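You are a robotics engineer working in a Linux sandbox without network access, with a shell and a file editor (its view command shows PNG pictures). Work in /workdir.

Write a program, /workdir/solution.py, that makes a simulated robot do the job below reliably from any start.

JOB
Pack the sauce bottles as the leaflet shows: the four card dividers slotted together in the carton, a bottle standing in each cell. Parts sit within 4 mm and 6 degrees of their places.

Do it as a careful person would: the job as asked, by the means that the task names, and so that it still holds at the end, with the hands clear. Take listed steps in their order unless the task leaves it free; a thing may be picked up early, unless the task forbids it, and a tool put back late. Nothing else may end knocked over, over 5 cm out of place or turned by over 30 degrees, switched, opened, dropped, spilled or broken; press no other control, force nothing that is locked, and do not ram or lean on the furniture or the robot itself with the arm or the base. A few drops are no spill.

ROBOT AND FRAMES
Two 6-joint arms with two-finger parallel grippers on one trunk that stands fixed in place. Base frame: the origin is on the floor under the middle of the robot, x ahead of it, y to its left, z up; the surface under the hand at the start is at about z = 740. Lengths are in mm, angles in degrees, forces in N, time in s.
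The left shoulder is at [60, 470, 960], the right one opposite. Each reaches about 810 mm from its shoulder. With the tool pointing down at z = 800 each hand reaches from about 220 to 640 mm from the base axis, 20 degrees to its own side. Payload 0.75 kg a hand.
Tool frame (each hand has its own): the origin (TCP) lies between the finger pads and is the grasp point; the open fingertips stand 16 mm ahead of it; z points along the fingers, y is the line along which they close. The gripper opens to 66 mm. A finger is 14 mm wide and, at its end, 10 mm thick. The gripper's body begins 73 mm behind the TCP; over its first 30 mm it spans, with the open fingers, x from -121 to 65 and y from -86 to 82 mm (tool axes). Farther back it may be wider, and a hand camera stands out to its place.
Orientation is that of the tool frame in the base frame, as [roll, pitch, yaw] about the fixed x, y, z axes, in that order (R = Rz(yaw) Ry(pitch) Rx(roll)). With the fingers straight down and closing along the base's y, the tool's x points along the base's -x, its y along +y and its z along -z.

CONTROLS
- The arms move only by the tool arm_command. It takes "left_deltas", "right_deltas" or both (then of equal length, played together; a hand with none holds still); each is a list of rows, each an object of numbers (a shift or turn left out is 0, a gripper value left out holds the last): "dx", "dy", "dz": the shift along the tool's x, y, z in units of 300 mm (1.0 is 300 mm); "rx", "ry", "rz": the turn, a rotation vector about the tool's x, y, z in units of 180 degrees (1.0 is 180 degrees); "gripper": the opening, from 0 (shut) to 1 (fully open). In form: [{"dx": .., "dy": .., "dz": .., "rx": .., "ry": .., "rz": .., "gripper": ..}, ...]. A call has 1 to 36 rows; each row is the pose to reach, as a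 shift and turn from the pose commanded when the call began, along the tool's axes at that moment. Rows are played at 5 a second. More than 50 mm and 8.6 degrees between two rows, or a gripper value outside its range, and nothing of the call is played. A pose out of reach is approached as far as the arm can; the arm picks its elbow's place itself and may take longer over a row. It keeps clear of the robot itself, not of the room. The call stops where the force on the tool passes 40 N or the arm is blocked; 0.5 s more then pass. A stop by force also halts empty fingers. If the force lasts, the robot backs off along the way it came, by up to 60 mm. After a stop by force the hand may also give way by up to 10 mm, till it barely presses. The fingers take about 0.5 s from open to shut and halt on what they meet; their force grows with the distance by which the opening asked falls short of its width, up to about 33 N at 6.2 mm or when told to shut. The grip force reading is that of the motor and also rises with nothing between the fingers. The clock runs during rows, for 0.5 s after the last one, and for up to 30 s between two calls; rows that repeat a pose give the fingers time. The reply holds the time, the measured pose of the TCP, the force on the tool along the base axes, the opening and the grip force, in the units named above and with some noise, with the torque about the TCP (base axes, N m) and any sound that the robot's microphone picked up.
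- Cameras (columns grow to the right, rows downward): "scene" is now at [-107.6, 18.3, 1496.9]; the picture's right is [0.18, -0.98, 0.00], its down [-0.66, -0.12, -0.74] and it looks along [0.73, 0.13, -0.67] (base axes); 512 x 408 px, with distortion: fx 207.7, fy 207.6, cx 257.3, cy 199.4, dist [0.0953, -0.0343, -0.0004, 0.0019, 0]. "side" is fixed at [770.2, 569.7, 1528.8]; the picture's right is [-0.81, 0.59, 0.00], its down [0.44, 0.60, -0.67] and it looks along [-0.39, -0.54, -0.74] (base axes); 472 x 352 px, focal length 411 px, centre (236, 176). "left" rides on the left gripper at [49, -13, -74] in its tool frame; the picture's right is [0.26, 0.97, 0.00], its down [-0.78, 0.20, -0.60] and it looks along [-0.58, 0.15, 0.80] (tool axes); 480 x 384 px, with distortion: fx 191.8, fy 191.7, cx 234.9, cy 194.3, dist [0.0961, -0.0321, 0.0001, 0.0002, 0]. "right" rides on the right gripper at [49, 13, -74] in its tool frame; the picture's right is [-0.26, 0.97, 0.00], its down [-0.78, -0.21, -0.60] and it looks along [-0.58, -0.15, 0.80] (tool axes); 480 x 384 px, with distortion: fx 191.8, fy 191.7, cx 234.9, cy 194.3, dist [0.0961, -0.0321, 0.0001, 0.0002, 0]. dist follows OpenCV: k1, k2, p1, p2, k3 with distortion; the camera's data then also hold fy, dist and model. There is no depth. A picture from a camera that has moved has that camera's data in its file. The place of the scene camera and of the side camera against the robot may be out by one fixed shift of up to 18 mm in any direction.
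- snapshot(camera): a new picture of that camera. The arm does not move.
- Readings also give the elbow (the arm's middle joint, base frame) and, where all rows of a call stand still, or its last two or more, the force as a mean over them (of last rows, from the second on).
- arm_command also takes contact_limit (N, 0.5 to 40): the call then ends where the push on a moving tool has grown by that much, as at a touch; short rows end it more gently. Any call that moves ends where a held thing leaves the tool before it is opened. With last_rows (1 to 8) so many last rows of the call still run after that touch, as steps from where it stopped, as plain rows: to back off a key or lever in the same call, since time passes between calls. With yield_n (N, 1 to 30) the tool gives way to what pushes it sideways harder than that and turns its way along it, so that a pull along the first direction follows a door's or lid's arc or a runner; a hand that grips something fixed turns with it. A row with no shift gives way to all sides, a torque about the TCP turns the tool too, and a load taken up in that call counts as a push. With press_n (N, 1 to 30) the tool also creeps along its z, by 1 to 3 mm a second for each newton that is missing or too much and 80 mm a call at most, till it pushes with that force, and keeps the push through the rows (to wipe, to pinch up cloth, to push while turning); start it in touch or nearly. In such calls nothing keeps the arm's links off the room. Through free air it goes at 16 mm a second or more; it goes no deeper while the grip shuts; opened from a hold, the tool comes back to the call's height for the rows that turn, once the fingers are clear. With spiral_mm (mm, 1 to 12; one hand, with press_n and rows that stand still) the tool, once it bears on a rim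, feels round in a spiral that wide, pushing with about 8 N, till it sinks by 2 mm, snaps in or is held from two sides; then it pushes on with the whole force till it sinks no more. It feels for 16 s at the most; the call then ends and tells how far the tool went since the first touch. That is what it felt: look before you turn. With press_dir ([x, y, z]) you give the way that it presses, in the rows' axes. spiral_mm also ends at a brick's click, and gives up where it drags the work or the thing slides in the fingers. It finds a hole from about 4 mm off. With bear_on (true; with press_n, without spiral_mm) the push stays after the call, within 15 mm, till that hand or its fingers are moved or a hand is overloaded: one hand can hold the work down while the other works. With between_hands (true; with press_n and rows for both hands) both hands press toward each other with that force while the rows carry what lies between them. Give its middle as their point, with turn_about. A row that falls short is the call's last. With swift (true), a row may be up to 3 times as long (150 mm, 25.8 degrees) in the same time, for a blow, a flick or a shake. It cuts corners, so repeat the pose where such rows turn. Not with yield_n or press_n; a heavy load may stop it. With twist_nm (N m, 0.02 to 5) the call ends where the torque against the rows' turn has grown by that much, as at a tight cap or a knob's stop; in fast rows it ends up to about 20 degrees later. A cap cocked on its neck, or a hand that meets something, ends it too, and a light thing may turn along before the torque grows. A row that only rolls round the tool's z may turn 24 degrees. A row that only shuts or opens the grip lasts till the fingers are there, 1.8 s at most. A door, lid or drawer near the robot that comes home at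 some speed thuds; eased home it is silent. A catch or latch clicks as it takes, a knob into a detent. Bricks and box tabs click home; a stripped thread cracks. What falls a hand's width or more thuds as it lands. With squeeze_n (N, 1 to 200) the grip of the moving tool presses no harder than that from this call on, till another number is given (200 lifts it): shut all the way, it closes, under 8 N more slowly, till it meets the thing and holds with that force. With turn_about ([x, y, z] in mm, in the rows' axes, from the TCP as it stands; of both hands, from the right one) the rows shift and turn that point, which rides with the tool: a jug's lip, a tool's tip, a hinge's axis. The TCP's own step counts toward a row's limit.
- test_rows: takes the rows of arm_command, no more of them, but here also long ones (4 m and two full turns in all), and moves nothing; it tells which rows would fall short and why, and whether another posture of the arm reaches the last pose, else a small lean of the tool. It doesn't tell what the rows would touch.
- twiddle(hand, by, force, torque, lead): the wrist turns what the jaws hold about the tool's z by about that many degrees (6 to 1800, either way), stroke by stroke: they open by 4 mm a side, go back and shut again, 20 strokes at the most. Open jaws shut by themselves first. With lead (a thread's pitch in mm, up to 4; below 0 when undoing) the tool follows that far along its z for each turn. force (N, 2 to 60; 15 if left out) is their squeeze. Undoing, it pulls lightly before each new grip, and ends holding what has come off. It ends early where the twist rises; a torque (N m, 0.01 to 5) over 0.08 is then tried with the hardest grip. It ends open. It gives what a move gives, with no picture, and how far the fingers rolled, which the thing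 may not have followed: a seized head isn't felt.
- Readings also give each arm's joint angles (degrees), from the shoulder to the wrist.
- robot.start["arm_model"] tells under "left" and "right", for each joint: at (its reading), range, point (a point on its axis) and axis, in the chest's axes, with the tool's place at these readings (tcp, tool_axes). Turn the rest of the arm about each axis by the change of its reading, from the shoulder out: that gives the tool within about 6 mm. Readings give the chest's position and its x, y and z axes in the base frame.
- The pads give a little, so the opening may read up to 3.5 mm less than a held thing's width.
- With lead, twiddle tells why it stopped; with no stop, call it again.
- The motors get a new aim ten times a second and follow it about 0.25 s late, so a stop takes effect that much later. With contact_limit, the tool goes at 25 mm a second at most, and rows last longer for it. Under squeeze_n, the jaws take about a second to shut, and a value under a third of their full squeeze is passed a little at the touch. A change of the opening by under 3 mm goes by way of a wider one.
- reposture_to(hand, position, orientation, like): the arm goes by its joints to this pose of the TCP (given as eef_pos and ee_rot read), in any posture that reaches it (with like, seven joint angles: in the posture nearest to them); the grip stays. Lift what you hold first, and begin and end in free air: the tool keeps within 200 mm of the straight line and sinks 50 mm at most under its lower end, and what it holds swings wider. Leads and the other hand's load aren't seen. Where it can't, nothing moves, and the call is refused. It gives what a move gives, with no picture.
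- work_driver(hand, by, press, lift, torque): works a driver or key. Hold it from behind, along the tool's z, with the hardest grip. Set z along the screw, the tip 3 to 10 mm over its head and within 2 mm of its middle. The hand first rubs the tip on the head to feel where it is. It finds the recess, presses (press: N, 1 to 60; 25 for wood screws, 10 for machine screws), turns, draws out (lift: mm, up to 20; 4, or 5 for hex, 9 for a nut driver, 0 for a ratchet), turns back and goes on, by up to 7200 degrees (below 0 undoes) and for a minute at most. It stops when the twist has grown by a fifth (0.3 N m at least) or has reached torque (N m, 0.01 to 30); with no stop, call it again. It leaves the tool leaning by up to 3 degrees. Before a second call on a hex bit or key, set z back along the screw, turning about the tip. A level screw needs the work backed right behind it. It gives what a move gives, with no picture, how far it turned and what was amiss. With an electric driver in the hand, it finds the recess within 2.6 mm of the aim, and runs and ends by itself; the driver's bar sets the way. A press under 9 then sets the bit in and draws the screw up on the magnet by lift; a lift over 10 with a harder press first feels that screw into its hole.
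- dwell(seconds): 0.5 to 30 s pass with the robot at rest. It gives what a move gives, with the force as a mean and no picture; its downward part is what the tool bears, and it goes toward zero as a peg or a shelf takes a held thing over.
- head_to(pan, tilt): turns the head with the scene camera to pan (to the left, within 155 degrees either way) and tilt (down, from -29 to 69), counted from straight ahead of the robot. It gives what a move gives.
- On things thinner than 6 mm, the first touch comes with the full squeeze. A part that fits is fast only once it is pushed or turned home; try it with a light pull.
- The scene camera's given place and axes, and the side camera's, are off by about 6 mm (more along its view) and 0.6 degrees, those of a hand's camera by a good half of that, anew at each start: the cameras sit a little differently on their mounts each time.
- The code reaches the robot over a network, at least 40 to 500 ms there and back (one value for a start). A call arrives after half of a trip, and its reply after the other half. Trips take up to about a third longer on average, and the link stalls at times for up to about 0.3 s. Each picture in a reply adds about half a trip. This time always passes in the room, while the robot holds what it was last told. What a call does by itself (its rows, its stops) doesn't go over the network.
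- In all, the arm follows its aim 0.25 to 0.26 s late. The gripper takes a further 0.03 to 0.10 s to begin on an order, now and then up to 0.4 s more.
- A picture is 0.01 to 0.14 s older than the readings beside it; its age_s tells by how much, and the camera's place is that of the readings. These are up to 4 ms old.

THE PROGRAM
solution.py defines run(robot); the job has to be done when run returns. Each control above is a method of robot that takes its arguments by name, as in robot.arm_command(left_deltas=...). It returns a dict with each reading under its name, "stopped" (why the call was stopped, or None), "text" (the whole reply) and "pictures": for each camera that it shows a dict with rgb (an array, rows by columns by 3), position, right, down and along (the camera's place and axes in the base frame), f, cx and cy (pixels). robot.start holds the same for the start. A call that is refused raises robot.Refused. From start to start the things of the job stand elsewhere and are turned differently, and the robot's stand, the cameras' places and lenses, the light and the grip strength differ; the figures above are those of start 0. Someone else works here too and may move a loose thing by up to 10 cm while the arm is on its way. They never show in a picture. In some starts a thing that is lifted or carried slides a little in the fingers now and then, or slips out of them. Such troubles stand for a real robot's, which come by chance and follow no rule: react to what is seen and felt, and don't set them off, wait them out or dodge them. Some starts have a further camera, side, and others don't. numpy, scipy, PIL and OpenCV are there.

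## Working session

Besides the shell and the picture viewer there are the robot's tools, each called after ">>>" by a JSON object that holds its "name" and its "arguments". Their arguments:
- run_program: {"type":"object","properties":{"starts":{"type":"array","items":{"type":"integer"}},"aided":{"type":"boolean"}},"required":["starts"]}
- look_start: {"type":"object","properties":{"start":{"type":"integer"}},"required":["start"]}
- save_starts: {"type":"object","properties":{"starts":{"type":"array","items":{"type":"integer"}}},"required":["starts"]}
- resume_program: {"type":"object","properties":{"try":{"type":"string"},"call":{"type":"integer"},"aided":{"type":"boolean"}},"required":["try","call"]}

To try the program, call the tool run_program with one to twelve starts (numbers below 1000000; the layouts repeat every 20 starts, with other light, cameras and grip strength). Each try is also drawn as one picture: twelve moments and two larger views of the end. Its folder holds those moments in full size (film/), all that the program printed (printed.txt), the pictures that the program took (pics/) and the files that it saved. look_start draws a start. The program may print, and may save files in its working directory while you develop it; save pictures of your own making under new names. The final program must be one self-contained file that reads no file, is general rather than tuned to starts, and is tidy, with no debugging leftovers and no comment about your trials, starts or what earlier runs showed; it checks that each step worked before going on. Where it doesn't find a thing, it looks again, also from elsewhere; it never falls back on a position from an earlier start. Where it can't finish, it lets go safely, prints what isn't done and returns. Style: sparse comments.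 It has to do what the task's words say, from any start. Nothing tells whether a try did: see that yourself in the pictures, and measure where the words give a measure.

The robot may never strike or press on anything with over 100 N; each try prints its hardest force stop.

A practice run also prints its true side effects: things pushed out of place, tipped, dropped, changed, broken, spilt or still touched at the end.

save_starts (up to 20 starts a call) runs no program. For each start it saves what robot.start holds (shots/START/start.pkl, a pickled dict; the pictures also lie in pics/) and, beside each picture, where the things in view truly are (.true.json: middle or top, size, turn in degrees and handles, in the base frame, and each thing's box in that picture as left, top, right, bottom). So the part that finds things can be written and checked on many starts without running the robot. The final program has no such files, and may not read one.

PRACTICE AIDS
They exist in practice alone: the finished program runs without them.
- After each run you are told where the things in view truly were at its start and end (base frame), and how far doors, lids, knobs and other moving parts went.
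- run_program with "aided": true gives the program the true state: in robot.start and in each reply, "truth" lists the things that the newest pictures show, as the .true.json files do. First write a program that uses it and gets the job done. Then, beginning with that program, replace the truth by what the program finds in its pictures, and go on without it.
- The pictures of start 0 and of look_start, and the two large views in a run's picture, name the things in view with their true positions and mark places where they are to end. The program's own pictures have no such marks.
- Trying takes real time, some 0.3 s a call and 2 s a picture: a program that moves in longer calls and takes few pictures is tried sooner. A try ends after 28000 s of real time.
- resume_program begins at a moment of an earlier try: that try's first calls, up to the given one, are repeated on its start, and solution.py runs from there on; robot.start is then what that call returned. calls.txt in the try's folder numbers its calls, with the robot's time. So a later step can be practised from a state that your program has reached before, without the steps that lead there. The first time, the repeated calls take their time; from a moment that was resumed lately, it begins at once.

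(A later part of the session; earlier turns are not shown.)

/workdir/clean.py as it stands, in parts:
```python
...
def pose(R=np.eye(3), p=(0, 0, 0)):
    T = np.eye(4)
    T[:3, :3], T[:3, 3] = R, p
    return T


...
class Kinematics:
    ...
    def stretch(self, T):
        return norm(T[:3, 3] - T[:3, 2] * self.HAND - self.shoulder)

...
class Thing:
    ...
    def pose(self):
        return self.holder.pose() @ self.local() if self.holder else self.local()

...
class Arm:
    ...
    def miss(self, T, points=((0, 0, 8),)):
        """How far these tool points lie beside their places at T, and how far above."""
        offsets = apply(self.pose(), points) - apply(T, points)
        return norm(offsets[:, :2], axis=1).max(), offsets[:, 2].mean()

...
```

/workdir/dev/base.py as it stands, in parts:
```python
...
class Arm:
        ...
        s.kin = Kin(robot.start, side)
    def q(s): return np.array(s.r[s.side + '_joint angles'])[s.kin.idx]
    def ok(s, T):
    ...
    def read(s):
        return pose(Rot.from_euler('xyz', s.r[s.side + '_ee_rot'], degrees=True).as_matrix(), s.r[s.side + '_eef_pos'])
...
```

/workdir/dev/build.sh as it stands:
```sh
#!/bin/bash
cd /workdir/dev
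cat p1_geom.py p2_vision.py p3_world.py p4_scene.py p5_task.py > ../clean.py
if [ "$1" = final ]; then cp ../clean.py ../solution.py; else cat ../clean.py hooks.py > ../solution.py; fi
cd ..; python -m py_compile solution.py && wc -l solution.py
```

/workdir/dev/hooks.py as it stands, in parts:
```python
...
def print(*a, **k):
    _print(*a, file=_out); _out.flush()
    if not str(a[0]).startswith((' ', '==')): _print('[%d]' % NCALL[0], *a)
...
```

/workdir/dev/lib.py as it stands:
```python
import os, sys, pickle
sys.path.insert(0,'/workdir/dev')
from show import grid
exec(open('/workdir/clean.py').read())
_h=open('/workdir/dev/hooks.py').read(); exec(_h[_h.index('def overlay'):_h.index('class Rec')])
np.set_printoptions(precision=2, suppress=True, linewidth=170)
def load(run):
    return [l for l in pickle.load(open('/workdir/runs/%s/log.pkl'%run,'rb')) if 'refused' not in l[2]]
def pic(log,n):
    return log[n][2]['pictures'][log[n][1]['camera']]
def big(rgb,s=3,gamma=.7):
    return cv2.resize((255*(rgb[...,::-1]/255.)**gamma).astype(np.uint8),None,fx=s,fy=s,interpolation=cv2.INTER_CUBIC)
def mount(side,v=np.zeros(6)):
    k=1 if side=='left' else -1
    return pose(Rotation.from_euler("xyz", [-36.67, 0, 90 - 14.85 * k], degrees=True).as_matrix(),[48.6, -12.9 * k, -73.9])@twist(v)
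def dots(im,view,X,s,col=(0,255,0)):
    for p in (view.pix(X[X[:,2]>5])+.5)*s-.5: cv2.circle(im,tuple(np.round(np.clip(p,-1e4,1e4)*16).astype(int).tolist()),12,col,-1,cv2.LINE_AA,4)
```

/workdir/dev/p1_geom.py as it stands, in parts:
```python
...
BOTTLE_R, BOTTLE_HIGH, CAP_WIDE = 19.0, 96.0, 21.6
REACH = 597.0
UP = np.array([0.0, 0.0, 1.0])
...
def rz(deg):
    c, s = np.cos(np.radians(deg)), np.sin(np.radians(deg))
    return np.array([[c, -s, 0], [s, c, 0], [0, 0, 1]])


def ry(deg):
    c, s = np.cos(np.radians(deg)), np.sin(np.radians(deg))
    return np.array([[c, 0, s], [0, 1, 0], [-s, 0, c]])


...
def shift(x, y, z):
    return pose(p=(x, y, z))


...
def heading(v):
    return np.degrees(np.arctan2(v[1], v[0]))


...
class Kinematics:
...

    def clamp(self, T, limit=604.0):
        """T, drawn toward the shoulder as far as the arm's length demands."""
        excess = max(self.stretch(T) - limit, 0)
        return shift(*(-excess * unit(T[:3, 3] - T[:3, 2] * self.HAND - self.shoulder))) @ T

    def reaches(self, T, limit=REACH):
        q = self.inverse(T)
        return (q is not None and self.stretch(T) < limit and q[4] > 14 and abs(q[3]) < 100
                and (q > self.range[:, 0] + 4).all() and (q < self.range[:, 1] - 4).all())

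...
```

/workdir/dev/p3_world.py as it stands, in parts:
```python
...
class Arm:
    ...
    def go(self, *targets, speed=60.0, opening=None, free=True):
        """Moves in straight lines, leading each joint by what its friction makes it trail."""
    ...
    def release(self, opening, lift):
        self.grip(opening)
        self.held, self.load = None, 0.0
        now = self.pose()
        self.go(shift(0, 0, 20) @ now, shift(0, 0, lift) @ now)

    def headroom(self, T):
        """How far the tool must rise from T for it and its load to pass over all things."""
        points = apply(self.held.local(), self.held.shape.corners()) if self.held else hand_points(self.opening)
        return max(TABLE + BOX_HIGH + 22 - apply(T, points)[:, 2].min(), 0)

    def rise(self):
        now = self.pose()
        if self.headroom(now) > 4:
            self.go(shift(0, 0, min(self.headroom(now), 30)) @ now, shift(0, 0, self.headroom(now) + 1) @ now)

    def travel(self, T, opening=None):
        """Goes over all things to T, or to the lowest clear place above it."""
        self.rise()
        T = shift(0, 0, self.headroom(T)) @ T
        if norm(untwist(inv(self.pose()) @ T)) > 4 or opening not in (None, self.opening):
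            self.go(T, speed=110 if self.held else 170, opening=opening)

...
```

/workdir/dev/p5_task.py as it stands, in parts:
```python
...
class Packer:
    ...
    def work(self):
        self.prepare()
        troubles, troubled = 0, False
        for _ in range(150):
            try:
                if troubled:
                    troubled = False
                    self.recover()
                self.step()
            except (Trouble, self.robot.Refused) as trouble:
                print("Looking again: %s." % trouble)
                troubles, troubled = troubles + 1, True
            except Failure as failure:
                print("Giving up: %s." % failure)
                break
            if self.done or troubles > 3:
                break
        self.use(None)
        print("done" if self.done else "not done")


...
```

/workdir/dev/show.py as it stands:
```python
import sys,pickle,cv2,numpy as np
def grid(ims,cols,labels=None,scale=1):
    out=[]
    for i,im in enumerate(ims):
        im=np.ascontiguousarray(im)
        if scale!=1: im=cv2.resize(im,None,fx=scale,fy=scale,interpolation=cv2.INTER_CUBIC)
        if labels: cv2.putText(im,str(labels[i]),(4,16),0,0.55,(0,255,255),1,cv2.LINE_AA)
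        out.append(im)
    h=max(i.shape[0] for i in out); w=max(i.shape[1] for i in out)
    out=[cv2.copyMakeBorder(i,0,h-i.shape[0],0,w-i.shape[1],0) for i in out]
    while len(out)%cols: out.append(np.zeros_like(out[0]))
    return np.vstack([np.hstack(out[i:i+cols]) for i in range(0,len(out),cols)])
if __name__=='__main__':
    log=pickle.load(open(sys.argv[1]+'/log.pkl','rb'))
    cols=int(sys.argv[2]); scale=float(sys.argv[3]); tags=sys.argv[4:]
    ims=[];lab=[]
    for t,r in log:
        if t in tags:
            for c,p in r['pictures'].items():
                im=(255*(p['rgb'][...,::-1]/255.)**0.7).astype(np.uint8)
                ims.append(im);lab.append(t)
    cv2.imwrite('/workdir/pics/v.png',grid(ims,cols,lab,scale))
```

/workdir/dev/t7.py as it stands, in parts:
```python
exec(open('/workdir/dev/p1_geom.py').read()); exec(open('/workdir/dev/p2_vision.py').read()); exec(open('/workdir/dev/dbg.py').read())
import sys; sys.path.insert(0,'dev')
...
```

```bash
cd /workdir && python - <<'E'
exec(open('/workdir/dev/lib.py').read())
log=load('009_start1')
k=Kinematics(log[0][2],'left')
for n in range(155,168):
    name,kw,r=log[n]
    b=[(t['centre'],t['tilt']) for t in r.get('truth',[]) if 'sauce' in t['name'] and (t['centre'][2]>795 or t['centre'][0]>560)]
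    print(n,name,r.get('left_eef_pos'),r.get('left_ee_rot'),r.get('left_force'),r.get('left_wrist_torque'),b)
for n in (158,159,160):
    print(n); 
    for row in log[n][1]['left_deltas']: print('  ',np.array(list(row.values()))*[300,300,300,180,180,180,66])
    print(log[n][2]['text'][-200:])
E
sed -n 155,166p runs/009_start1/calls.txt | cut -c1-200
```

```text
155 arm_command [582.4, 57.0, 832.9] [-178.0, 23.4, 141.2] [-13.0, 9.0, 1.4] [0.11, 0.06, -0.06] [([576.0, 43.0, 788.0], 0)]
156 arm_command [583.1, 56.3, 832.9] [-178.0, 23.6, 141.3] [-8.5, 5.6, 0.6] [-0.05, 0.0, -0.05] [([577.0, 43.0, 788.0], 0)]
157 arm_command [583.3, 56.8, 870.4] [-178.0, 23.3, 141.3] [1.9, -0.2, -5.4] [-0.02, -0.12, -0.01] [([576.0, 45.0, 825.0], 0)]
158 arm_command [572.7, 60.0, 937.8] [-178.0, 21.9, 140.7] [10.3, -7.7, -2.4] [0.12, 0.04, -0.03] [([569.0, 46.0, 911.0], 1)]
159 arm_command [566.8, 65.1, 957.6] [-178.0, 21.6, 140.6] [-0.5, -0.2, -4.2] [-0.09, -0.02, 0.02] [([554.0, 59.0, 909.0], 2)]
160 arm_command [505.2, 41.9, 994.8] [-178.8, 28.3, 134.7] [-1.7, 5.1, 7.5] [0.14, -0.37, 0.03] [([476.0, 52.0, 888.0], 3)]
161 snapshot None None None None [([477.0, 51.0, 888.0], 3)]
162 arm_command [267.2, 381.3, 1091.8] [-177.4, -4.5, 158.3] [3.9, -3.1, 1.5] [-0.08, -0.05, 0.08] [([254.0, 385.0, 1043.0], 21)]
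163 head_to [266.9, 381.6, 1091.7] [-177.5, -4.6, 158.3] [4.5, -1.7, 1.0] [-0.07, -0.05, 0.0] [([253.0, 386.0, 1043.0], 21)]
164 snapshot None None None None [([253.0, 386.0, 1043.0], 21)]
165 arm_command [490.8, 35.2, 954.7] [-178.1, 23.4, 134.6] [-9.9, 9.3, -2.6] [0.02, 0.1, 0.06] [([489.0, 17.0, 910.0], 7)]
166 snapshot None None None None [([489.0, 17.0, 910.0], 7)]
167 arm_command [489.1, 35.1, 929.8] [-178.5, 17.2, 133.6] [-10.4, 10.1, -2.9] [-0.01, -0.05, 0.03] [([484.0, 21.0, 883.0], 2)]
158
   [-3.15 -0.39 -8.17  0.04  0.14  0.08  0.  ]
   [ 4.72 -0.23  2.38  0.11  2.1   0.08  0.  ]
   [ 0.53 -0.62 -6.67  0.14  2.1   0.16  0.  ]
   [-13.37  -1.75 -37.52   0.12   0.15   0.31   0.  ]
   [-15.78  -2.29 -48.49   0.14   0.16   0.39   0.  ]
   [-18.16  -2.83 -59.46   0.16   0.17   0.46   0.  ]
   [-20.52  -3.37 -70.43   0.18   0.19   0.53   0.  ]
   [-12.8   -2.15 -61.39   0.19   2.13   0.26   0.  ]
, 1260.6]
left joints allow a turn about the tool's z of: [170.0, -170.0]
chest position: [-0.0, 0.0, 960.0]
chest axes: [[1.0, 0.0, 0.0], [0.0, 1.0, 0.0], [0.0, 0.0, 1.0]]
head pan, tilt: [0.1, 51.9]
159
   [ 0.17 -0.54 -8.52  0.02  0.31  0.06  0.  ]
   [ -0.73  -1.09 -18.67   0.03   0.33   0.09   0.  ]
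   [ -0.8   -1.14 -19.57   0.03   0.33   0.09   0.  ]
, 1260.6]
left joints allow a turn about the tool's z of: [170.0, -170.0]
chest position: [-0.0, 0.0, 960.0]
chest axes: [[1.0, 0.0, 0.0], [0.0, 1.0, 0.0], [0.0, 0.0, 1.0]]
head pan, tilt: [0.1, 51.9]
160
   [ 3.48 -8.68 -0.63  0.56  0.01  0.69  0.  ]
   [  8.12 -18.78  -2.17   0.94  -0.27   1.49   0.  ]
   [ 14.01 -31.55  -4.15   1.41  -0.62   2.5    0.  ]
   [ 20.36 -45.28  -6.32   1.92  -1.     3.59   0.  ]
   [ 26.26 -58.06  -8.37   2.4   -1.36   4.61   0.  ]
   [ 30.93 -68.18 -10.02   2.78  -1.64   5.41   0.  ]
   [ 33.82 -74.44 -11.05   3.01  -1.82   5.91   0.  ]
6]
left joints allow a turn about the tool's z of: [170.0, -170.0]
chest position: [-0.1, 0.0, 960.0]
chest axes: [[1.0, 0.0, 0.0001], [0.0, 1.0, 0.0], [-0.0001, 0.0, 1.0]]
head pan, tilt: [0.1, 51.9]
155 204.0 s arm_command
156 205.2 s arm_command
157 206.6 s arm_command
158 208.8 s arm_command
159 210.0 s arm_command
160 212.0 s arm_command
161 212.1 s snapshot
162 217.8 s arm_command
163 218.9 s head_to
164 218.9 s snapshot
165 225.0 s arm_command
166 225.1 s snapshot
```

```bash
cd /workdir && python - <<'E'
import re,glob
exec(open('/workdir/dev/lib.py').read())
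for d in sorted(glob.glob('runs/009*'))+['runs/008_start3']:
    log=load(d.split('/')[1]); K={s:Kinematics(log[0][2],s) for s in ('left','right')}
    out=[]
    for line in open(d+'/dev.txt'):
        m=re.match(r' \[(\d+)\] (\w) go \[(.*?)\] miss \[(.*?)\] ([\d.]+)deg gap ([\d.]+)',line)
        if m:
            n=int(m[1]); s='left' if m[2]=='l' else 'right'; miss=np.array(m[4].split(),float); r=log[n][2]
            T=pose(Rotation.from_euler('xyz',r[s+'_ee_rot'],degrees=True).as_matrix(),r[s+'_eef_pos'])
            st=K[s].stretch(T)
            if norm(miss)>7 or st>599: out.append('%d%s m%s st%.0f g%s'%(n,m[2],miss.round().astype(int).tolist(),st,m[6]))
    print(d,out)
E
```

```text
runs/009_start0 ['193l m[-2, 6, -1] st603 g20.7', '280r m[-1, 0, 0] st600 g20.6']
runs/009_start1 ['158l m[-11, 5, -23] st605 g20.8', '159l m[-6, 6, -4] st604 g20.8', '160l m[18, 5, 37] st564 g21.3', '209r m[0, -4, -6] st579 g21.0', '253l m[-9, 8, -15] st602 g20.7', '254l m[1, -2, 13] st606 g20.7', '299r m[0, -3, 0] st599 g20.9']
runs/009_start2 ['29l m[-1, 1, -2] st604 g2.0', '32l m[-2, 1, -2] st602 g2.0', '35l m[1, -1, 3] st602 g2.0', '36l m[-2, 1, -8] st602 g2.0', '37l m[0, 0, 2] st602 g2.0', '39l m[-1, 2, -8] st594 g2.0', '106l m[1, -1, -1] st604 g1.7', '109l m[-2, 1, -3] st602 g1.7', '112l m[0, 0, -2] st601 g1.7', '129l m[-6, 7, -9] st604 g20.8', '130l m[-1, 2, 2] st604 g20.8', '152r m[0, 0, 0] st603 g20.8', '173r m[2, 1, 0] st600 g20.5', '216l m[-4, 5, -3] st603 g20.8']
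runs/009_start4 ['88l m[0, -1, 0] st601 g1.8', '271r m[0, -1, -4] st605 g20.8']
runs/009_start5 ['216r m[-2, -1, -1] st600 g21.1', '239l m[0, 0, -1] st602 g21.0']
runs/009_start7 ['217r m[0, -1, -2] st599 g20.6', '229l m[1, 1, 0] st599 g42.0', '238l m[-10, 7, -3] st604 g20.8']
runs/009_start8 ['17l m[-3, 2, 0] st604 g2.1', '20l m[2, -1, 4] st604 g2.1', '23l m[-3, 2, -9] st602 g2.1', '24l m[3, -1, 12] st604 g2.1', '25l m[1, 0, -2] st603 g2.1', '93l m[-1, -1, 0] st601 g1.7', '163r m[0, -2, -7] st582 g20.9', '166r m[2, 1, 7] st586 g20.9', '248r m[0, 1, 1] st601 g20.5', '270r m[-1, 0, 1] st599 g20.6']
runs/009_start9 ['129l m[-5, 3, -2] st603 g20.7', '170l m[-1, 2, -14] st591 g41.8', '179l m[-8, 11, -13] st603 g20.9', '180l m[-2, 3, 2] st604 g20.9', '204r m[0, 0, -1] st599 g20.9', '268r m[-4, -3, -3] st603 g20.9', '269r m[-1, 1, -1] st601 g20.9', '277r m[1, 2, 7] st588 g20.9']
runs/008_start3 ['151r m[-2, -1, -1] st601 g20.9', '234r m[-2, 0, -1] st601 g20.9']
```

```bash
cd /workdir && python - <<'E'
import re,glob
exec(open('/workdir/dev/lib.py').read())
def show(run,s,a,b,kind):
    log=load(run); K=Kinematics(log[0][2],s); print(run,s)
    for n in range(a,b+1):
        name,kw,r=log[n]
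        if s+'_eef_pos' not in r: continue
        T=pose(Rotation.from_euler('xyz',r[s+'_ee_rot'],degrees=True).as_matrix(),r[s+'_eef_pos'])
        c=[t for t in r.get('truth',[]) if kind in t['name'] and 'holder' not in t['name'] and 'carton' not in t['name']]
        if not c: continue
        t=min(c,key=lambda t:norm(np.subtract(t['centre'],T[:3,3]-[0,0,40])))
        print(' ',n,'st %.0f'%K.stretch(T),np.array(r[s+'_joint angles'])[[1,3,5]],'d',np.subtract(t['centre'],T[:3,3]).round(),t['tilt'],'F',np.round(r[s+'_force']),len(kw.get(s+'_deltas',[])),r['time_s'])
show('009_start1','left',250,260,'sauce')
show('009_start8','left',13,30,'card')
show('009_start9','left',176,184,'sauce')
show('009_start2','left',27,42,'card')
E
```

```text
009_start1 left
  250 st 589 [59.2 38.2 65.4] d [-10. -15. -46.] 0 F [ 3. -6. -3.] 1 339.7
  251 st 589 [59.1 38.1 65.4] d [-10. -16. -46.] 0 F [ 3. -5.  0.] 2 340.8
  252 st 594 [57.9 33.5 71.4] d [-10. -16. -46.] 1 F [ 1. -2. -6.] 5 342.4
  253 st 602 [55.  24.6 83.5] d [-10. -14. -46.] 1 F [ 6. -9.  1.] 8 344.6
  254 st 606 [57.1 15.3 89.3] d [ -7. -19. -38.] 2 F [-0.  3. -2.] 3 345.9
  255 st 504 [23.1 78.8 75.1] d [ -5. -10. -52.] 0 F [ 8. -7. -1.] 12 348.9
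  257 st 493 [24.7 82.4 70.5] d [ -5. -10. -52.] 0 F [ 1. -0.  2.] 4 351.4
  259 st 490 [26.6 83.4 68.4] d [ -6. -10. -53.] 1 F [ 0. -2.  1.] 3 353.4
  260 st 481 [29.6 86.2 62.9] d [ -6.  -9. -54.] 1 F [1. 0. 2.] 6 355.2
009_start8 left
  13 st 297 [  9.3 132.6  28. ] d [ -2.  -4. -37.] 0 F [-2.  4.  1.] 2 20.5
  14 st 304 [  3.4 131.1  34.6] d [ -1.  -4. -36.] 0 F [-1. -0. -5.] 5 22.1
  15 st 337 [ -7.4 123.6  51.4] d [ -0.  -4. -37.] 0 F [ 1. -1. -5.] 8 24.3
  16 st 338 [ -7.5 123.5  51.5] d [  1.  -4. -37.] 0 F [ 2. -1. -5.] 0 27.2
  17 st 604 [58.1 20.7 89.1] d [ -1.  -6. -37.] 0 F [-9.  9. -1.] 16 31.1
  20 st 604 [60.6 20.8 86.3] d [ -1.  -7. -37.] 1 F [-4.  3.  2.] 4 33.8
  23 st 602 [60.4 23.6 85.2] d [ -1.  -6. -37.] 1 F [-1. -0. -1.] 1 35.7
  24 st 604 [60.6 19.3 87.1] d [  0.  -7. -37.] 1 F [ 4. -2. -1.] 2 36.7
  25 st 603 [59.9 23.1 84.9] d [ -1.  -7. -37.] 0 F [ 13. -12.  -1.] 3 37.9
  26 st 598 [58.2 29.7 80.2] d [ -1.  -7. -38.] 0 F [ 15. -14.  -0.] 3 39.1
  27 st 595 [58.4 32.9 76.8] d [ -2.  -6. -38.] 1 F [ 0. -2.  3.] 3 40.3
  28 st 593 [59.1 35.1 74.3] d [ -2.  -6. -37.] 0 F [ 1. -1.  4.] 3 41.5
  29 st 590 [60.1 37.  71.4] d [ -1.  -6. -37.] 0 F [ 1. -0.  3.] 4 42.9
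  30 st 589 [60.6 38.6 69.3] d [ -2.  -6. -37.] 0 F [10. -8.  5.] 2 43.9
009_start9 left
  176 st 589 [59.3 37.6 60.6] d [  0.  -3. -53.] 0 F [-2.  4.  1.] 2 292.7
  177 st 590 [59.3 37.6 60.1] d [ -0.  -1. -54.] 0 F [ 5. -6.  4.] 2 294.1
  178 st 594 [57.3 34.2 65.9] d [ -1.  -0. -54.] 1 F [-2.  3. -5.] 4 295.7
  179 st 603 [55.9 22.1 80.1] d [ -0.   0. -54.] 1 F [ 3. -5. -1.] 8 298.1
  180 st 604 [55.6 19.8 82.8] d [ -0.   1. -54.] 1 F [-2.  2. -5.] 2 299.4
  181 st 453 [12.4 94.6 52.2] d [  0.  -0. -53.] 1 F [ 7. -7. -1.] 13 302.8
  183 st 440 [14.2 98.1 46.8] d [  0.  -1. -53.] 0 F [ 0. -2.  3.] 5 306.1
009_start2 left
  27 st 452 [15.  94.8 68.2] d [ -1.  -1. -38.] 0 F [-1.  1. -6.] 8 54.7
  28 st 452 [14.9 94.6 68.3] d [ -0.  -1. -37.] 0 F [-0. -0. -5.] 0 57.8
  29 st 604 [58.  21.2 88.5] d [  2.  -1. -36.] 0 F [-12.  10.  -2.] 14 61.3
  32 st 602 [59.9 23.1 85.1] d [  1.  -1. -37.] 0 F [ 2. -2.  2.] 4 63.8
  35 st 602 [59.6 23.  84.6] d [  2.  -1. -36.] 1 F [-4.  2. -3.] 1 65.9
  36 st 602 [59.9 24.3 84.1] d [  2.  -1. -37.] 1 F [10. -7.  2.] 1 66.8
  37 st 602 [58.8 24.7 83.8] d [  2.  -2. -37.] 0 F [-3.  2. -5.] 2 67.8
  38 st 598 [57.7 29.6 80. ] d [  2.  -1. -37.] 0 F [ 0. -1. -2.] 3 69.2
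  39 st 594 [58.6 34.2 75.6] d [  2.  -1. -37.] 0 F [11. -9.  0.] 4 70.6
  40 st 592 [58.8 36.  73.1] d [  1.  -2. -37.] 0 F [-4.  4.  1.] 2 71.6
  41 st 589 [59.7 37.8 70.5] d [  2.  -1. -36.] 0 F [-7.  4.  2.] 4 73.2
  42 st 589 [60.7 38.  69.4] d [  1.  -1. -36.] 0 F [ 3. -3.  3.] 2 74.2
```

```bash
cd /workdir && cat > dev/an.py <<'E'
"""summary of runs: final offsets, troubles, moved things, in-hand corrections"""
import sys,glob,re,pickle,numpy as np
from numpy.linalg import norm
def kind(t):
    n=t['name']
    return 'box' if 'carton' in n else 'rack' if 'holder' in n else 'card' if 'card' in n else 'bot' if 'sauce' in n else n
for d in [d for a in sys.argv[1:] for d in sorted(glob.glob('/workdir/runs/'+a),key=lambda s:(s.split('/')[-1][:3],int(s.split('start')[-1])))]:
    try: log=[l for l in pickle.load(open(d+'/log.pkl','rb')) if 'refused' not in l[2]]
    except Exception as e: print(d,'no log'); continue
    out=[]; last={}
    # last sight of packed things, in the carton frame
    fin={}
    for n,(name,kw,r) in enumerate(log):
        tr=r.get('truth') or []
        box=[t for t in tr if kind(t)=='box']
        for t in tr:
            k=kind(t)
            if k in('box','rack','leaflet'):
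                if k in last and norm(np.subtract(t['centre'],last[k])[:2])>12: out.append('%s moved %d@%d'%(k,norm(np.subtract(t['centre'],last[k])[:2]),n))
                last[k]=t['centre']
            if k=='bot' and t['tilt']>50 and 'lying' not in last: out.append('bottle lying@%d %s'%(n,t['centre'])); last['lying']=1
            if k=='card' and 50<t['tilt']<130 and 'flat' not in last: out.append('card flat@%d %s'%(n,t['centre'])); last['flat']=1
        if not box: continue
        box=box[0]; yaw=(box['yaw']+45)%90-45; c,s=np.cos(np.radians(yaw)),np.sin(np.radians(yaw))
        for t in tr:
            dd=np.subtract(t['centre'],box['centre']); x,y=c*dd[0]+s*dd[1],-s*dd[0]+c*dd[1]
            if max(abs(x),abs(y))>70 or t['centre'][2]>800: continue
            if kind(t)=='bot':
                key=('b',round(x/46),round(y/46)); fin.setdefault(key,[]).append((x-46*key[1],y-46*key[2],t['centre'][2]-792,t['tilt']))
            if kind(t)=='card':
                key=('c',round(x/23),round(y/23)); fin.setdefault(key,[]).append((x-23*key[1],y-23*key[2],t['centre'][2]-784,min(t['tilt'],180-t['tilt'])))
    offs={k:np.mean(v[-3:],0) for k,v in fin.items()}
    txt=open(d+'/dev.txt').read(); held=False; step=''
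    for line in txt.split('\n'):
        m=re.match(r' \[(\d+)\]',line)
        if m: n=int(m[1])
        if line.startswith('=='): step=line.split()[1]
        m=re.match(r'     (\w+) +\[(.*?)\] sc ([\d.]+) n +(\d+) d \[(.*?)\]',line)
        if m and float(m[3])>.5:
            dv=np.array(m[5].split(),float); z=float(m[2].split()[2])
            if z>800 and (norm(dv[:3])>5 or norm(dv[3:])>4): out.append('%s inhand@%d %.0fmm %.0fdeg'%(m[1],n,norm(dv[:3]),norm(dv[3:])))
        m=re.match(r' \[(\d+)\] (\w) go \[(.*?)\] miss \[(.*?)\]',line)
        if m and norm(np.array(m[4].split(),float))>9: out.append('miss@%d %.0f'%(n,norm(np.array(m[4].split(),float))))
        if line and not line.startswith((' ','==')): out.append('"%s"@%d'%(line[:60],n))
        if step in('draw_carton','set_down') and line.startswith('=='): out.append('%s@%d'%(step,n))
    f=lambda k:sorted([round(float(norm(v[:3])),1) for kk,v in offs.items() if kk[0]==k],reverse=True)
    print(d.split('/')[-1],'calls',len(log),'| cards',len(f('c')),f('c')[:2],'bottles',len(f('b')),f('b')[:3],'tilt',max([v[3] for v in offs.values()]+[0]).round() if offs else '','|','; '.join(out))
E
python dev/an.py '009*' 008_start3
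```

```text
009_start0 calls 319 | cards 4 [0.9, 0.6] bottles 9 [1.9, 1.9, 1.6] tilt 1.0 | divider inhand@93 6mm 0deg; set_down@237; "done"@318
009_start1 calls 315 | cards 4 [1.2, 1.2] bottles 9 [3.6, 2.4, 2.4] tilt 0.0 | miss@158 26; miss@160 41; "Looking again: the carton isn't where it was."@161; bottle inhand@166 12mm 6deg; miss@253 19; miss@254 13; "done"@314
009_start2 calls 336 | cards 4 [1.0, 0.8] bottles 9 [3.3, 2.7, 2.6] tilt 0.0 | box moved 36@13; draw_carton@6; miss@129 13; set_down@192; "done"@335
009_start4 calls 288 | cards 4 [0.9, 0.8] bottles 9 [3.2, 2.6, 2.5] tilt 1.0 | "done"@287
009_start5 calls 295 | cards 4 [1.2, 1.2] bottles 9 [2.3, 1.5, 1.4] tilt 0.0 | "done"@294
009_start7 calls 292 | cards 4 [1.0, 0.0] bottles 9 [3.0, 2.8, 2.2] tilt 0.0 | miss@238 13; "done"@291
009_start8 calls 304 | cards 4 [1.2, 1.1] bottles 9 [2.2, 2.0, 2.0] tilt 0.0 | miss@23 10; miss@24 13; "done"@303
009_start9 calls 305 | cards 4 [1.0, 1.0] bottles 9 [3.2, 2.2, 2.0] tilt 0.0 | miss@170 14; miss@179 18; "done"@304
008_start3 calls 288 | cards 4 [1.3, 1.0] bottles 9 [3.4, 2.8, 2.5] tilt 1.0 | "done"@287
```

```bash
cd /workdir && python - <<'E'
import re
def sub(f,a,b,c=1):
    s=open(f).read(); assert s.count(a)>=1,(f,a); assert c!=1 or s.count(a)==1,(f,a,s.count(a)); open(f,'w').write(s.replace(a,b))
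sub('dev/p1_geom.py','REACH = 597.0','REACH = 591.0')
sub('dev/p1_geom.py','def clamp(self, T, limit=604.0):','def clamp(self, T, limit=600.0):')
sub('dev/p1_geom.py','''    def reaches(self''','''    def lean_out(self, T):
        """T, leaned away from the shoulder as far as the arm's length demands."""
        R = rz(heading(T[:3, 3] - self.shoulder))
        leaned = [pose(R @ ry(-lean) @ R.T @ T[:3, :3], T[:3, 3]) for lean in np.arange(0, 12.1, 0.5)]
        return next((L for L in leaned if self.stretch(L) < REACH + 5), leaned[-1])

    def reaches(self''')
sub('dev/p3_world.py','''    def rise(self):
        now = self.pose()
        if self.headroom(now) > 4:
            self.go(shift(0, 0, min(self.headroom(now), 30)) @ now, shift(0, 0, self.headroom(now) + 1) @ now)
''','''    def above(self, T):
        """The lowest clear pose at or above T."""
        T = self.kin.lean_out(shift(0, 0, self.headroom(T)) @ T)
        return shift(0, 0, self.headroom(T)) @ T

    def rise(self):
        now = self.pose()
        if self.headroom(now) > 4:
            self.go(shift(0, 0, min(self.headroom(now), 30)) @ now, self.above(now))
''')
sub('dev/p3_world.py','''        T = shift(0, 0, self.headroom(T)) @ T
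        if norm(untwist''','''        T = self.above(T)
        if norm(untwist''')
sub('dev/p3_world.py','self.go(shift(0, 0, 20) @ now, shift(0, 0, lift) @ now)','self.go(shift(0, 0, 20) @ now, self.kin.lean_out(shift(0, 0, lift) @ now))')
sub('dev/p5_task.py','troubles > 3','troubles > 6')
E
dev/build.sh
```

```text
1503 solution.py
```

>>> {"name": "run_program", "arguments": {"starts": [10,11,12,13,14,15,16,17,18,19], "aided": true}}

```text
start 10: the program ran to its end; ended at 405 s after 290 calls; force stops 0; side effects: none; picture: runs/010_start10/film.png
truly, at the start (base frame, mm): 
truly, at the end (base frame, mm): bottle carton middle [371.0, 43.0, 792.0], turned 87.0 degrees; card divider middle [393.0, 42.0, 784.0], turned -93.0 degrees; card divider middle [347.0, 44.0, 784.0], turned -93.0 degrees; card divider middle [372.0, 66.0, 784.0], turned -3.0 degrees; card divider middle [369.0, 19.0, 784.0], turned -3.0 degrees; sauce bottle middle [418.0, 39.0, 792.0], turned 14.0 degrees; sauce bottle middle [370.0, -1.0, 792.0], turned 127.0 degrees; sauce bottle middle [327.0, 89.0, 792.0], turned -10.0 degrees; sauce bottle middle [372.0, 89.0, 792.0], turned -157.0 degrees; sauce bottle middle [414.0, -6.0, 792.0], turned 69.0 degrees; sauce bottle middle [323.0, 0.0, 792.0], turned -128.0 degrees; sauce bottle middle [370.0, 42.0, 792.0], turned 51.0 degrees; sauce bottle middle [325.0, 45.0, 792.0], turned 84.0 degrees; sauce bottle middle [419.0, 85.0, 792.0], turned -56.0 degrees; lock lead middle [368.0, 394.0, 743.0]; lock lead middle [368.0, 490.0, 743.0]
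[290] done

start 11: the program ran to its end; ended at 590 s after 361 calls; force stops 0; side effects: none; picture: runs/010_start11/film.png
truly, at the start (base frame, mm): bottle carton middle [504.0, -94.0, 792.0], turned -90.0 degrees; card divider middle [442.0, 149.0, 786.0], turned -103.0 degrees; card divider middle [485.0, 139.0, 786.0], turned -103.0 degrees; card divider middle [529.0, 129.0, 786.0], turned -103.0 degrees; card divider middle [573.0, 119.0, 786.0], turned -103.0 degrees; sauce bottle middle [344.0, 62.0, 788.0], turned -167.0 degrees; sauce bottle middle [356.0, -63.0, 788.0], turned -35.0 degrees; sauce bottle middle [427.0, -341.0, 788.0], turned -159.0 degrees; sauce bottle middle [504.0, -383.0, 788.0], turned 17.0 degrees; sauce bottle middle [619.0, -337.0, 788.0], turned 155.0 degrees; sauce bottle middle [343.0, -173.0, 788.0], turned -35.0 degrees; sauce bottle middle [522.0, -249.0, 788.0], turned -45.0 degrees; sauce bottle middle [342.0, -275.0, 788.0], turned 6.0 degrees; sauce bottle middle [627.0, -141.0, 788.0], turned 80.0 degrees; divider holder middle [507.0, 134.0, 755.0], turned -103.0 degrees; lock lead middle [418.0, 344.0, 743.0]
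truly, at the end (base frame, mm): bottle carton middle [410.0, -19.0, 792.0], turned -99.0 degrees; card divider middle [433.0, -22.0, 784.0], turned -99.0 degrees; card divider middle [388.0, -16.0, 784.0], turned -99.0 degrees; card divider middle [414.0, 4.0, 784.0], turned -9.0 degrees; card divider middle [407.0, -42.0, 784.0], turned -9.0 degrees; sauce bottle middle [404.0, -65.0, 792.0], turned -159.0 degrees; sauce bottle middle [455.0, -26.0, 792.0], turned -62.0 degrees; sauce bottle middle [416.0, 26.0, 792.0], turned -144.0 degrees; sauce bottle middle [358.0, -57.0, 792.0], turned 101.0 degrees; sauce bottle middle [365.0, -14.0, 792.0], turned -102.0 degrees; sauce bottle middle [409.0, -19.0, 792.0], turned -49.0 degrees; sauce bottle middle [372.0, 33.0, 792.0], turned 48.0 degrees; sauce bottle middle [449.0, -72.0, 792.0], turned 38.0 degrees; sauce bottle middle [461.0, 20.0, 792.0], turned 80.0 degrees; lock lead middle [418.0, 344.0, 743.0]; lock lead middle [418.0, 440.0, 743.0]
[56] Looking again: the carton isn't where it was.
[361] done

start 12: the program ran to its end; ended at 495 s after 290 calls; force stops 0; side effects: none; picture: runs/010_start12/film.png
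truly, at the start (base frame, mm): bottle carton middle [364.0, 95.0, 792.0], turned -89.0 degrees; card divider middle [446.0, 322.0, 786.0], turned -113.0 degrees; card divider middle [487.0, 304.0, 786.0], turned -113.0 degrees; card divider middle [529.0, 286.0, 786.0], turned -113.0 degrees; card divider middle [570.0, 269.0, 786.0], turned -113.0 degrees; sauce bottle middle [499.0, -150.0, 788.0], turned -69.0 degrees; sauce bottle middle [301.0, -248.0, 788.0], turned -71.0 degrees; sauce bottle middle [404.0, -65.0, 788.0], turned 88.0 degrees; sauce bottle middle [522.0, 84.0, 788.0], turned 141.0 degrees; sauce bottle middle [430.0, -168.0, 788.0], turned -110.0 degrees; sauce bottle middle [294.0, -83.0, 788.0], turned -129.0 degrees; sauce bottle middle [490.0, -9.0, 788.0], turned -26.0 degrees; sauce bottle middle [338.0, -151.0, 788.0], turned 30.0 degrees; sauce bottle middle [589.0, 10.0, 788.0], turned 163.0 degrees; divider holder middle [508.0, 295.0, 755.0], turned -113.0 degrees
truly, at the end (base frame, mm): bottle carton middle [366.0, 95.0, 792.0], turned -88.0 degrees; card divider middle [389.0, 95.0, 784.0], turned -88.0 degrees; card divider middle [344.0, 94.0, 784.0], turned -88.0 degrees; card divider middle [365.0, 118.0, 784.0], turned 2.0 degrees; card divider middle [367.0, 72.0, 784.0], turned 2.0 degrees; sauce bottle middle [323.0, 48.0, 792.0], turned -1.0 degrees; sauce bottle middle [368.0, 49.0, 792.0], turned -35.0 degrees; sauce bottle middle [413.0, 97.0, 792.0], turned 99.0 degrees; sauce bottle middle [365.0, 142.0, 792.0], turned 114.0 degrees; sauce bottle middle [318.0, 139.0, 792.0], turned -84.0 degrees; sauce bottle middle [411.0, 145.0, 792.0], turned -124.0 degrees; sauce bottle middle [366.0, 94.0, 792.0],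 turned -28.0 degrees; sauce bottle middle [320.0, 94.0, 792.0], turned 46.0 degrees; sauce bottle middle [412.0, 50.0, 792.0], turned 155.0 degrees; lock lead middle [368.0, 494.0, 743.0]; barrel plug middle [484.0, 471.0, 746.0], turned -90.0 degrees
[290] done

start 13: the program ran to its end; ended at 513 s after 310 calls; force stops 0; side effects: none; picture: runs/010_start13/film.png
truly, at the start (base frame, mm): bottle carton middle [435.0, -25.0, 792.0], turned -90.0 degrees; card divider middle [425.0, 229.0, 786.0], turned -89.0 degrees; card divider middle [470.0, 230.0, 786.0], turned -89.0 degrees; card divider middle [515.0, 231.0, 786.0], turned -89.0 degrees; card divider middle [560.0, 232.0, 786.0], turned -89.0 degrees; sauce bottle middle [275.0, -217.0, 788.0], turned 75.0 degrees; sauce bottle middle [563.0, 30.0, 788.0], turned 173.0 degrees; sauce bottle middle [387.0, -159.0, 788.0], turned -137.0 degrees; sauce bottle middle [309.0, 89.0, 788.0], turned -107.0 degrees; sauce bottle middle [511.0, -154.0, 788.0], turned -114.0 degrees; sauce bottle middle [500.0, -255.0, 788.0], turned 162.0 degrees; sauce bottle middle [533.0, -334.0, 788.0], turned -139.0 degrees; sauce bottle middle [422.0, -310.0, 788.0], turned -3.0 degrees; sauce bottle middle [279.0, -290.0, 788.0], turned -77.0 degrees; lock lead middle [368.0, 586.0, 743.0]; barrel plug middle [484.0, 610.0, 746.0], turned -90.0 degrees
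truly, at the end (base frame, mm): bottle carton middle [421.0, 1.0, 792.0], turned -90.0 degrees; card divider middle [444.0, 1.0, 784.0], turned -90.0 degrees; card divider middle [398.0, 2.0, 784.0], turned -90.0 degrees; card divider middle [421.0, 25.0, 784.0], turned 0.0 degrees; card divider middle [421.0, -22.0, 784.0], turned 0.0 degrees; sauce bottle middle [467.0, 1.0, 792.0], turned 74.0 degrees; sauce bottle middle [466.0, 49.0, 792.0], turned -131.0 degrees; sauce bottle middle [420.0, 1.0, 792.0], turned -128.0 degrees; sauce bottle middle [419.0, -46.0, 792.0], turned -64.0 degrees; sauce bottle middle [375.0, 0.0, 792.0], turned -53.0 degrees; sauce bottle middle [375.0, 47.0, 792.0], turned 155.0 degrees; sauce bottle middle [375.0, -46.0, 792.0], turned -61.0 degrees; sauce bottle middle [422.0, 48.0, 792.0], turned 28.0 degrees; sauce bottle middle [467.0, -46.0, 792.0], turned -49.0 degrees; lock lead middle [368.0, 394.0, 743.0]; lock lead middle [368.0, 490.0, 743.0]
[310] done

start 14: the program ran to its end; ended at 424 s after 286 calls; force stops 0; side effects: none; picture: runs/010_start14/film.png
truly, at the start (base frame, mm): bottle carton middle [437.0, 49.0, 792.0], turned -90.0 degrees; card divider middle [426.0, 227.0, 786.0], turned -59.0 degrees; card divider middle [464.0, 250.0, 786.0], turned -59.0 degrees; card divider middle [503.0, 273.0, 786.0], turned -59.0 degrees; card divider middle [541.0, 296.0, 786.0], turned -59.0 degrees; sauce bottle middle [310.0, -33.0, 788.0], turned -128.0 degrees; sauce bottle middle [326.0, -116.0, 788.0], turned -173.0 degrees; sauce bottle middle [391.0, -122.0, 788.0], turned -178.0 degrees; sauce bottle middle [321.0, 113.0, 788.0], turned -87.0 degrees; sauce bottle middle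 [578.0, -239.0, 788.0], turned -164.0 degrees; sauce bottle middle [329.0, -255.0, 788.0], turned 68.0 degrees; sauce bottle middle [557.0, -71.0, 788.0], turned 87.0 degrees; sauce bottle middle [579.0, 52.0, 788.0], turned 82.0 degrees; sauce bottle middle [561.0, -137.0, 788.0], turned 161.0 degrees; lock lead middle [368.0, 636.0, 743.0]; barrel plug middle [484.0, 660.0, 746.0], turned -90.0 degrees
truly, at the end (base frame, mm): bottle carton middle [434.0, 51.0, 792.0], turned -90.0 degrees; card divider middle [457.0, 51.0, 784.0], turned -90.0 degrees; card divider middle [411.0, 50.0, 784.0], turned -90.0 degrees; card divider middle [434.0, 74.0, 784.0], turned 0.0 degrees; card divider middle [434.0, 28.0, 784.0], turned 0.0 degrees; sauce bottle middle [478.0, 53.0, 792.0], turned -109.0 degrees; sauce bottle middle [433.0, 97.0, 792.0], turned 168.0 degrees; sauce bottle middle [433.0, 51.0, 792.0], turned -170.0 degrees; sauce bottle middle [478.0, 97.0, 792.0], turned -94.0 degrees; sauce bottle middle [435.0, 4.0, 792.0], turned -116.0 degrees; sauce bottle middle [478.0, 5.0, 792.0], turned 97.0 degrees; sauce bottle middle [389.0, 5.0, 792.0], turned 143.0 degrees; sauce bottle middle [389.0, 95.0, 792.0], turned 12.0 degrees; sauce bottle middle [386.0, 51.0, 792.0], turned 165.0 degrees; lock lead middle [368.0, 444.0, 743.0]; lock lead middle [368.0, 540.0, 743.0]
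[286] done

start 15: the program ran to its end; ended at 449 s after 285 calls; force stops 0; side effects: none; picture: runs/010_start15/film.png
truly, at the start (base frame, mm): 
truly, at the end (base frame, mm): bottle carton middle [406.0, 50.0, 792.0], turned -98.0 degrees; card divider middle [429.0, 47.0, 784.0], turned -98.0 degrees; card divider middle [384.0, 53.0, 784.0], turned -98.0 degrees; card divider middle [410.0, 73.0, 784.0], turned -8.0 degrees; card divider middle [404.0, 27.0, 784.0], turned -8.0 degrees; sauce bottle middle [412.0, 96.0, 792.0], turned 121.0 degrees; sauce bottle middle [399.0, 3.0, 792.0], turned -60.0 degrees; sauce bottle middle [452.0, 42.0, 792.0], turned -174.0 degrees; sauce bottle middle [356.0, 11.0, 792.0], turned 155.0 degrees; sauce bottle middle [444.0, -2.0, 792.0], turned -90.0 degrees; sauce bottle middle [456.0, 92.0, 792.0], turned 118.0 degrees; sauce bottle middle [366.0, 101.0, 792.0], turned -148.0 degrees; sauce bottle middle [361.0, 54.0, 792.0], turned 135.0 degrees; sauce bottle middle [405.0, 49.0, 792.0], turned -76.0 degrees; lock lead middle [368.0, 444.0, 743.0]; lock lead middle [368.0, 540.0, 743.0]
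[285] done

start 16: the program ran to its end; ended at 513 s after 321 calls; force stops 0; side effects: none; picture: runs/010_start16/film.png
truly, at the start (base frame, mm): bottle carton middle [433.0, 84.0, 792.0], turned -94.0 degrees; card divider middle [286.0, 293.0, 786.0], turned -100.0 degrees; card divider middle [330.0, 286.0, 786.0], turned -100.0 degrees; card divider middle [374.0, 278.0, 786.0], turned -100.0 degrees; card divider middle [419.0, 271.0, 786.0], turned -100.0 degrees; sauce bottle middle [555.0, 201.0, 788.0], turned -5.0 degrees; sauce bottle middle [348.0, -191.0, 788.0], turned -49.0 degrees; sauce bottle middle [551.0, -128.0, 788.0], turned -180.0 degrees; sauce bottle middle [449.0, -55.0, 788.0], turned -124.0 degrees; sauce bottle middle [347.0, -77.0, 788.0], turned 25.0 degrees; sauce bottle middle [293.0, 26.0, 788.0], turned -118.0 degrees; sauce bottle middle [566.0, -41.0, 788.0], turned 79.0 degrees; sauce bottle middle [662.0, -167.0, 788.0], turned -41.0 degrees; sauce bottle middle [281.0, -218.0, 788.0], turned 116.0 degrees; divider holder middle [352.0, 282.0, 755.0], turned -100.0 degrees; lock lead middle [368.0, 494.0, 743.0]
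truly, at the end (base frame, mm): bottle carton middle [428.0, 83.0, 792.0], turned -95.0 degrees; card divider middle [451.0, 82.0, 784.0], turned -95.0 degrees; card divider middle [406.0, 86.0, 784.0], turned -95.0 degrees; card divider middle [430.0, 106.0, 784.0], turned -5.0 degrees; card divider middle [426.0, 60.0, 784.0], turned -5.0 degrees; sauce bottle middle [431.0, 130.0, 792.0], turned -40.0 degrees; sauce bottle middle [380.0, 86.0, 792.0], turned -34.0 degrees; sauce bottle middle [379.0, 41.0, 792.0], turned -116.0 degrees; sauce bottle middle [387.0, 133.0, 792.0], turned -56.0 degrees; sauce bottle middle [473.0, 79.0, 792.0], turned 44.0 degrees; sauce bottle middle [478.0, 124.0, 792.0], turned -136.0 degrees; sauce bottle middle [429.0, 80.0, 792.0], turned 93.0 degrees; sauce bottle middle [469.0, 32.0, 792.0], turned 3.0 degrees; sauce bottle middle [425.0, 36.0, 792.0], turned 141.0 degrees; divider holder middle [348.0, 283.0, 755.0], turned -100.0 degrees; lock lead middle [368.0, 494.0, 743.0]
[321] done

start 17: the program ran to its end; ended at 406 s after 298 calls; force stops 0; side effects: none; picture: runs/010_start17/film.png
truly, at the start (base frame, mm): 
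truly, at the end (base frame, mm): bottle carton middle [427.0, -3.0, 792.0], turned -95.0 degrees; card divider middle [451.0, -5.0, 784.0], turned -95.0 degrees; card divider middle [404.0, -1.0, 784.0], turned -95.0 degrees; card divider middle [429.0, 20.0, 784.0], turned -5.0 degrees; card divider middle [425.0, -26.0, 784.0], turned -5.0 degrees; sauce bottle middle [424.0, -51.0, 792.0], turned 124.0 degrees; sauce bottle middle [386.0, 45.0, 792.0], turned -65.0 degrees; sauce bottle middle [430.0, 42.0, 792.0], turned 75.0 degrees; sauce bottle middle [428.0, -5.0, 792.0], turned -156.0 degrees; sauce bottle middle [470.0, -54.0, 792.0], turned -77.0 degrees; sauce bottle middle [379.0, -46.0, 792.0], turned -139.0 degrees; sauce bottle middle [474.0, -8.0, 792.0], turned -128.0 degrees; sauce bottle middle [475.0, 37.0, 792.0], turned -15.0 degrees; sauce bottle middle [382.0, 0.0, 792.0], turned -106.0 degrees; lock lead middle [368.0, 444.0, 743.0]; lock lead middle [368.0, 540.0, 743.0]
[298] done

start 18: the program ran to its end; ended at 446 s after 314 calls; force stops 0; side effects: none; picture: runs/010_start18/film.png
truly, at the start (base frame, mm): bottle carton middle [463.0, -8.0, 792.0], turned -13.0 degrees; card divider middle [364.0, 167.0, 786.0], turned -57.0 degrees; card divider middle [402.0, 191.0, 786.0], turned -57.0 degrees; card divider middle [440.0, 215.0, 786.0], turned -57.0 degrees; card divider middle [477.0, 240.0, 786.0], turned -57.0 degrees; sauce bottle middle [404.0, -301.0, 788.0], turned -9.0 degrees; sauce bottle middle [621.0, -173.0, 788.0], turned -121.0 degrees; sauce bottle middle [338.0, -341.0, 788.0], turned 141.0 degrees; sauce bottle middle [526.0, -266.0, 788.0], turned -180.0 degrees; sauce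 bottle middle [435.0, -157.0, 788.0], turned -133.0 degrees; sauce bottle middle [603.0, -262.0, 788.0], turned -3.0 degrees; sauce bottle middle [347.0, -187.0, 788.0], turned 12.0 degrees; sauce bottle middle [526.0, -143.0, 788.0], turned -112.0 degrees; sauce bottle middle [633.0, -101.0, 788.0], turned 95.0 degrees; divider holder middle [421.0, 203.0, 755.0], turned -57.0 degrees
truly, at the end (base frame, mm): bottle carton middle [420.0, -19.0, 792.0], turned -9.0 degrees; card divider middle [444.0, -24.0, 784.0], turned -100.0 degrees; card divider middle [398.0, -16.0, 784.0], turned -99.0 degrees; card divider middle [424.0, 3.0, 784.0], turned -9.0 degrees; card divider middle [417.0, -43.0, 784.0], turned -9.0 degrees; sauce bottle middle [458.0, -71.0, 792.0], turned 30.0 degrees; sauce bottle middle [426.0, 26.0, 792.0], turned -116.0 degrees; sauce bottle middle [465.0, -25.0, 792.0], turned 144.0 degrees; sauce bottle middle [381.0, 33.0, 792.0], turned 174.0 degrees; sauce bottle middle [413.0, -64.0, 792.0], turned -103.0 degrees; sauce bottle middle [370.0, -57.0, 792.0], turned 69.0 degrees; sauce bottle middle [419.0, -22.0, 792.0], turned -1.0 degrees; sauce bottle middle [377.0, -12.0, 792.0], turned -32.0 degrees; sauce bottle middle [474.0, 19.0, 792.0], turned 93.0 degrees; lock lead middle [418.0, 394.0, 743.0]; lock lead middle [418.0, 490.0, 743.0]
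[314] done

start 19: the program ran to its end; ended at 587 s after 344 calls; force stops 0; side effects: none; picture: runs/010_start19/film.png
truly, at the start (base frame, mm): bottle carton middle [436.0, -56.0, 792.0], turned -83.0 degrees; card divider middle [283.0, 138.0, 786.0], turned -90.0 degrees; card divider middle [328.0, 138.0, 786.0], turned -90.0 degrees; card divider middle [373.0, 137.0, 786.0], turned -90.0 degrees; card divider middle [418.0, 137.0, 786.0], turned -90.0 degrees; sauce bottle middle [579.0, -176.0, 788.0], turned 110.0 degrees; sauce bottle middle [314.0, -346.0, 788.0], turned 79.0 degrees; sauce bottle middle [307.0, 26.0, 788.0], turned -169.0 degrees; sauce bottle middle [351.0, -197.0, 788.0], turned 94.0 degrees; sauce bottle middle [583.0, -108.0, 788.0], turned 140.0 degrees; sauce bottle middle [466.0, -323.0, 788.0], turned -147.0 degrees; sauce bottle middle [293.0, -60.0, 788.0], turned 41.0 degrees; sauce bottle middle [484.0, -243.0, 788.0], turned -71.0 degrees; sauce bottle middle [581.0, -386.0, 788.0], turned -128.0 degrees; divider holder middle [351.0, 137.0, 755.0], turned -90.0 degrees; lock lead middle [368.0, 344.0, 743.0]
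truly, at the end (base frame, mm): bottle carton middle [373.0, -43.0, 792.0], turned -100.0 degrees; card divider middle [396.0, -48.0, 784.0], turned -100.0 degrees; card divider middle [350.0, -40.0, 784.0], turned -100.0 degrees; card divider middle [377.0, -21.0, 784.0], turned -10.0 degrees; card divider middle [369.0, -66.0, 784.0], turned -10.0 degrees; sauce bottle middle [327.0, -36.0, 792.0], turned -162.0 degrees; sauce bottle middle [416.0, -51.0, 792.0], turned 81.0 degrees; sauce bottle middle [411.0, -98.0, 792.0], turned 174.0 degrees; sauce bottle middle [380.0, 0.0, 792.0], turned 87.0 degrees; sauce bottle middle [320.0, -82.0, 792.0], turned -158.0 degrees; sauce bottle middle [373.0, -43.0, 792.0], turned -134.0 degrees; sauce bottle middle [425.0, -7.0, 792.0], turned 7.0 degrees; sauce bottle middle [365.0, -89.0, 792.0], turned -28.0 degrees; sauce bottle middle [337.0, 9.0, 792.0], turned -17.0 degrees; lock lead middle [368.0, 344.0, 743.0]; lock lead middle [368.0, 440.0, 743.0]
[344] done
```

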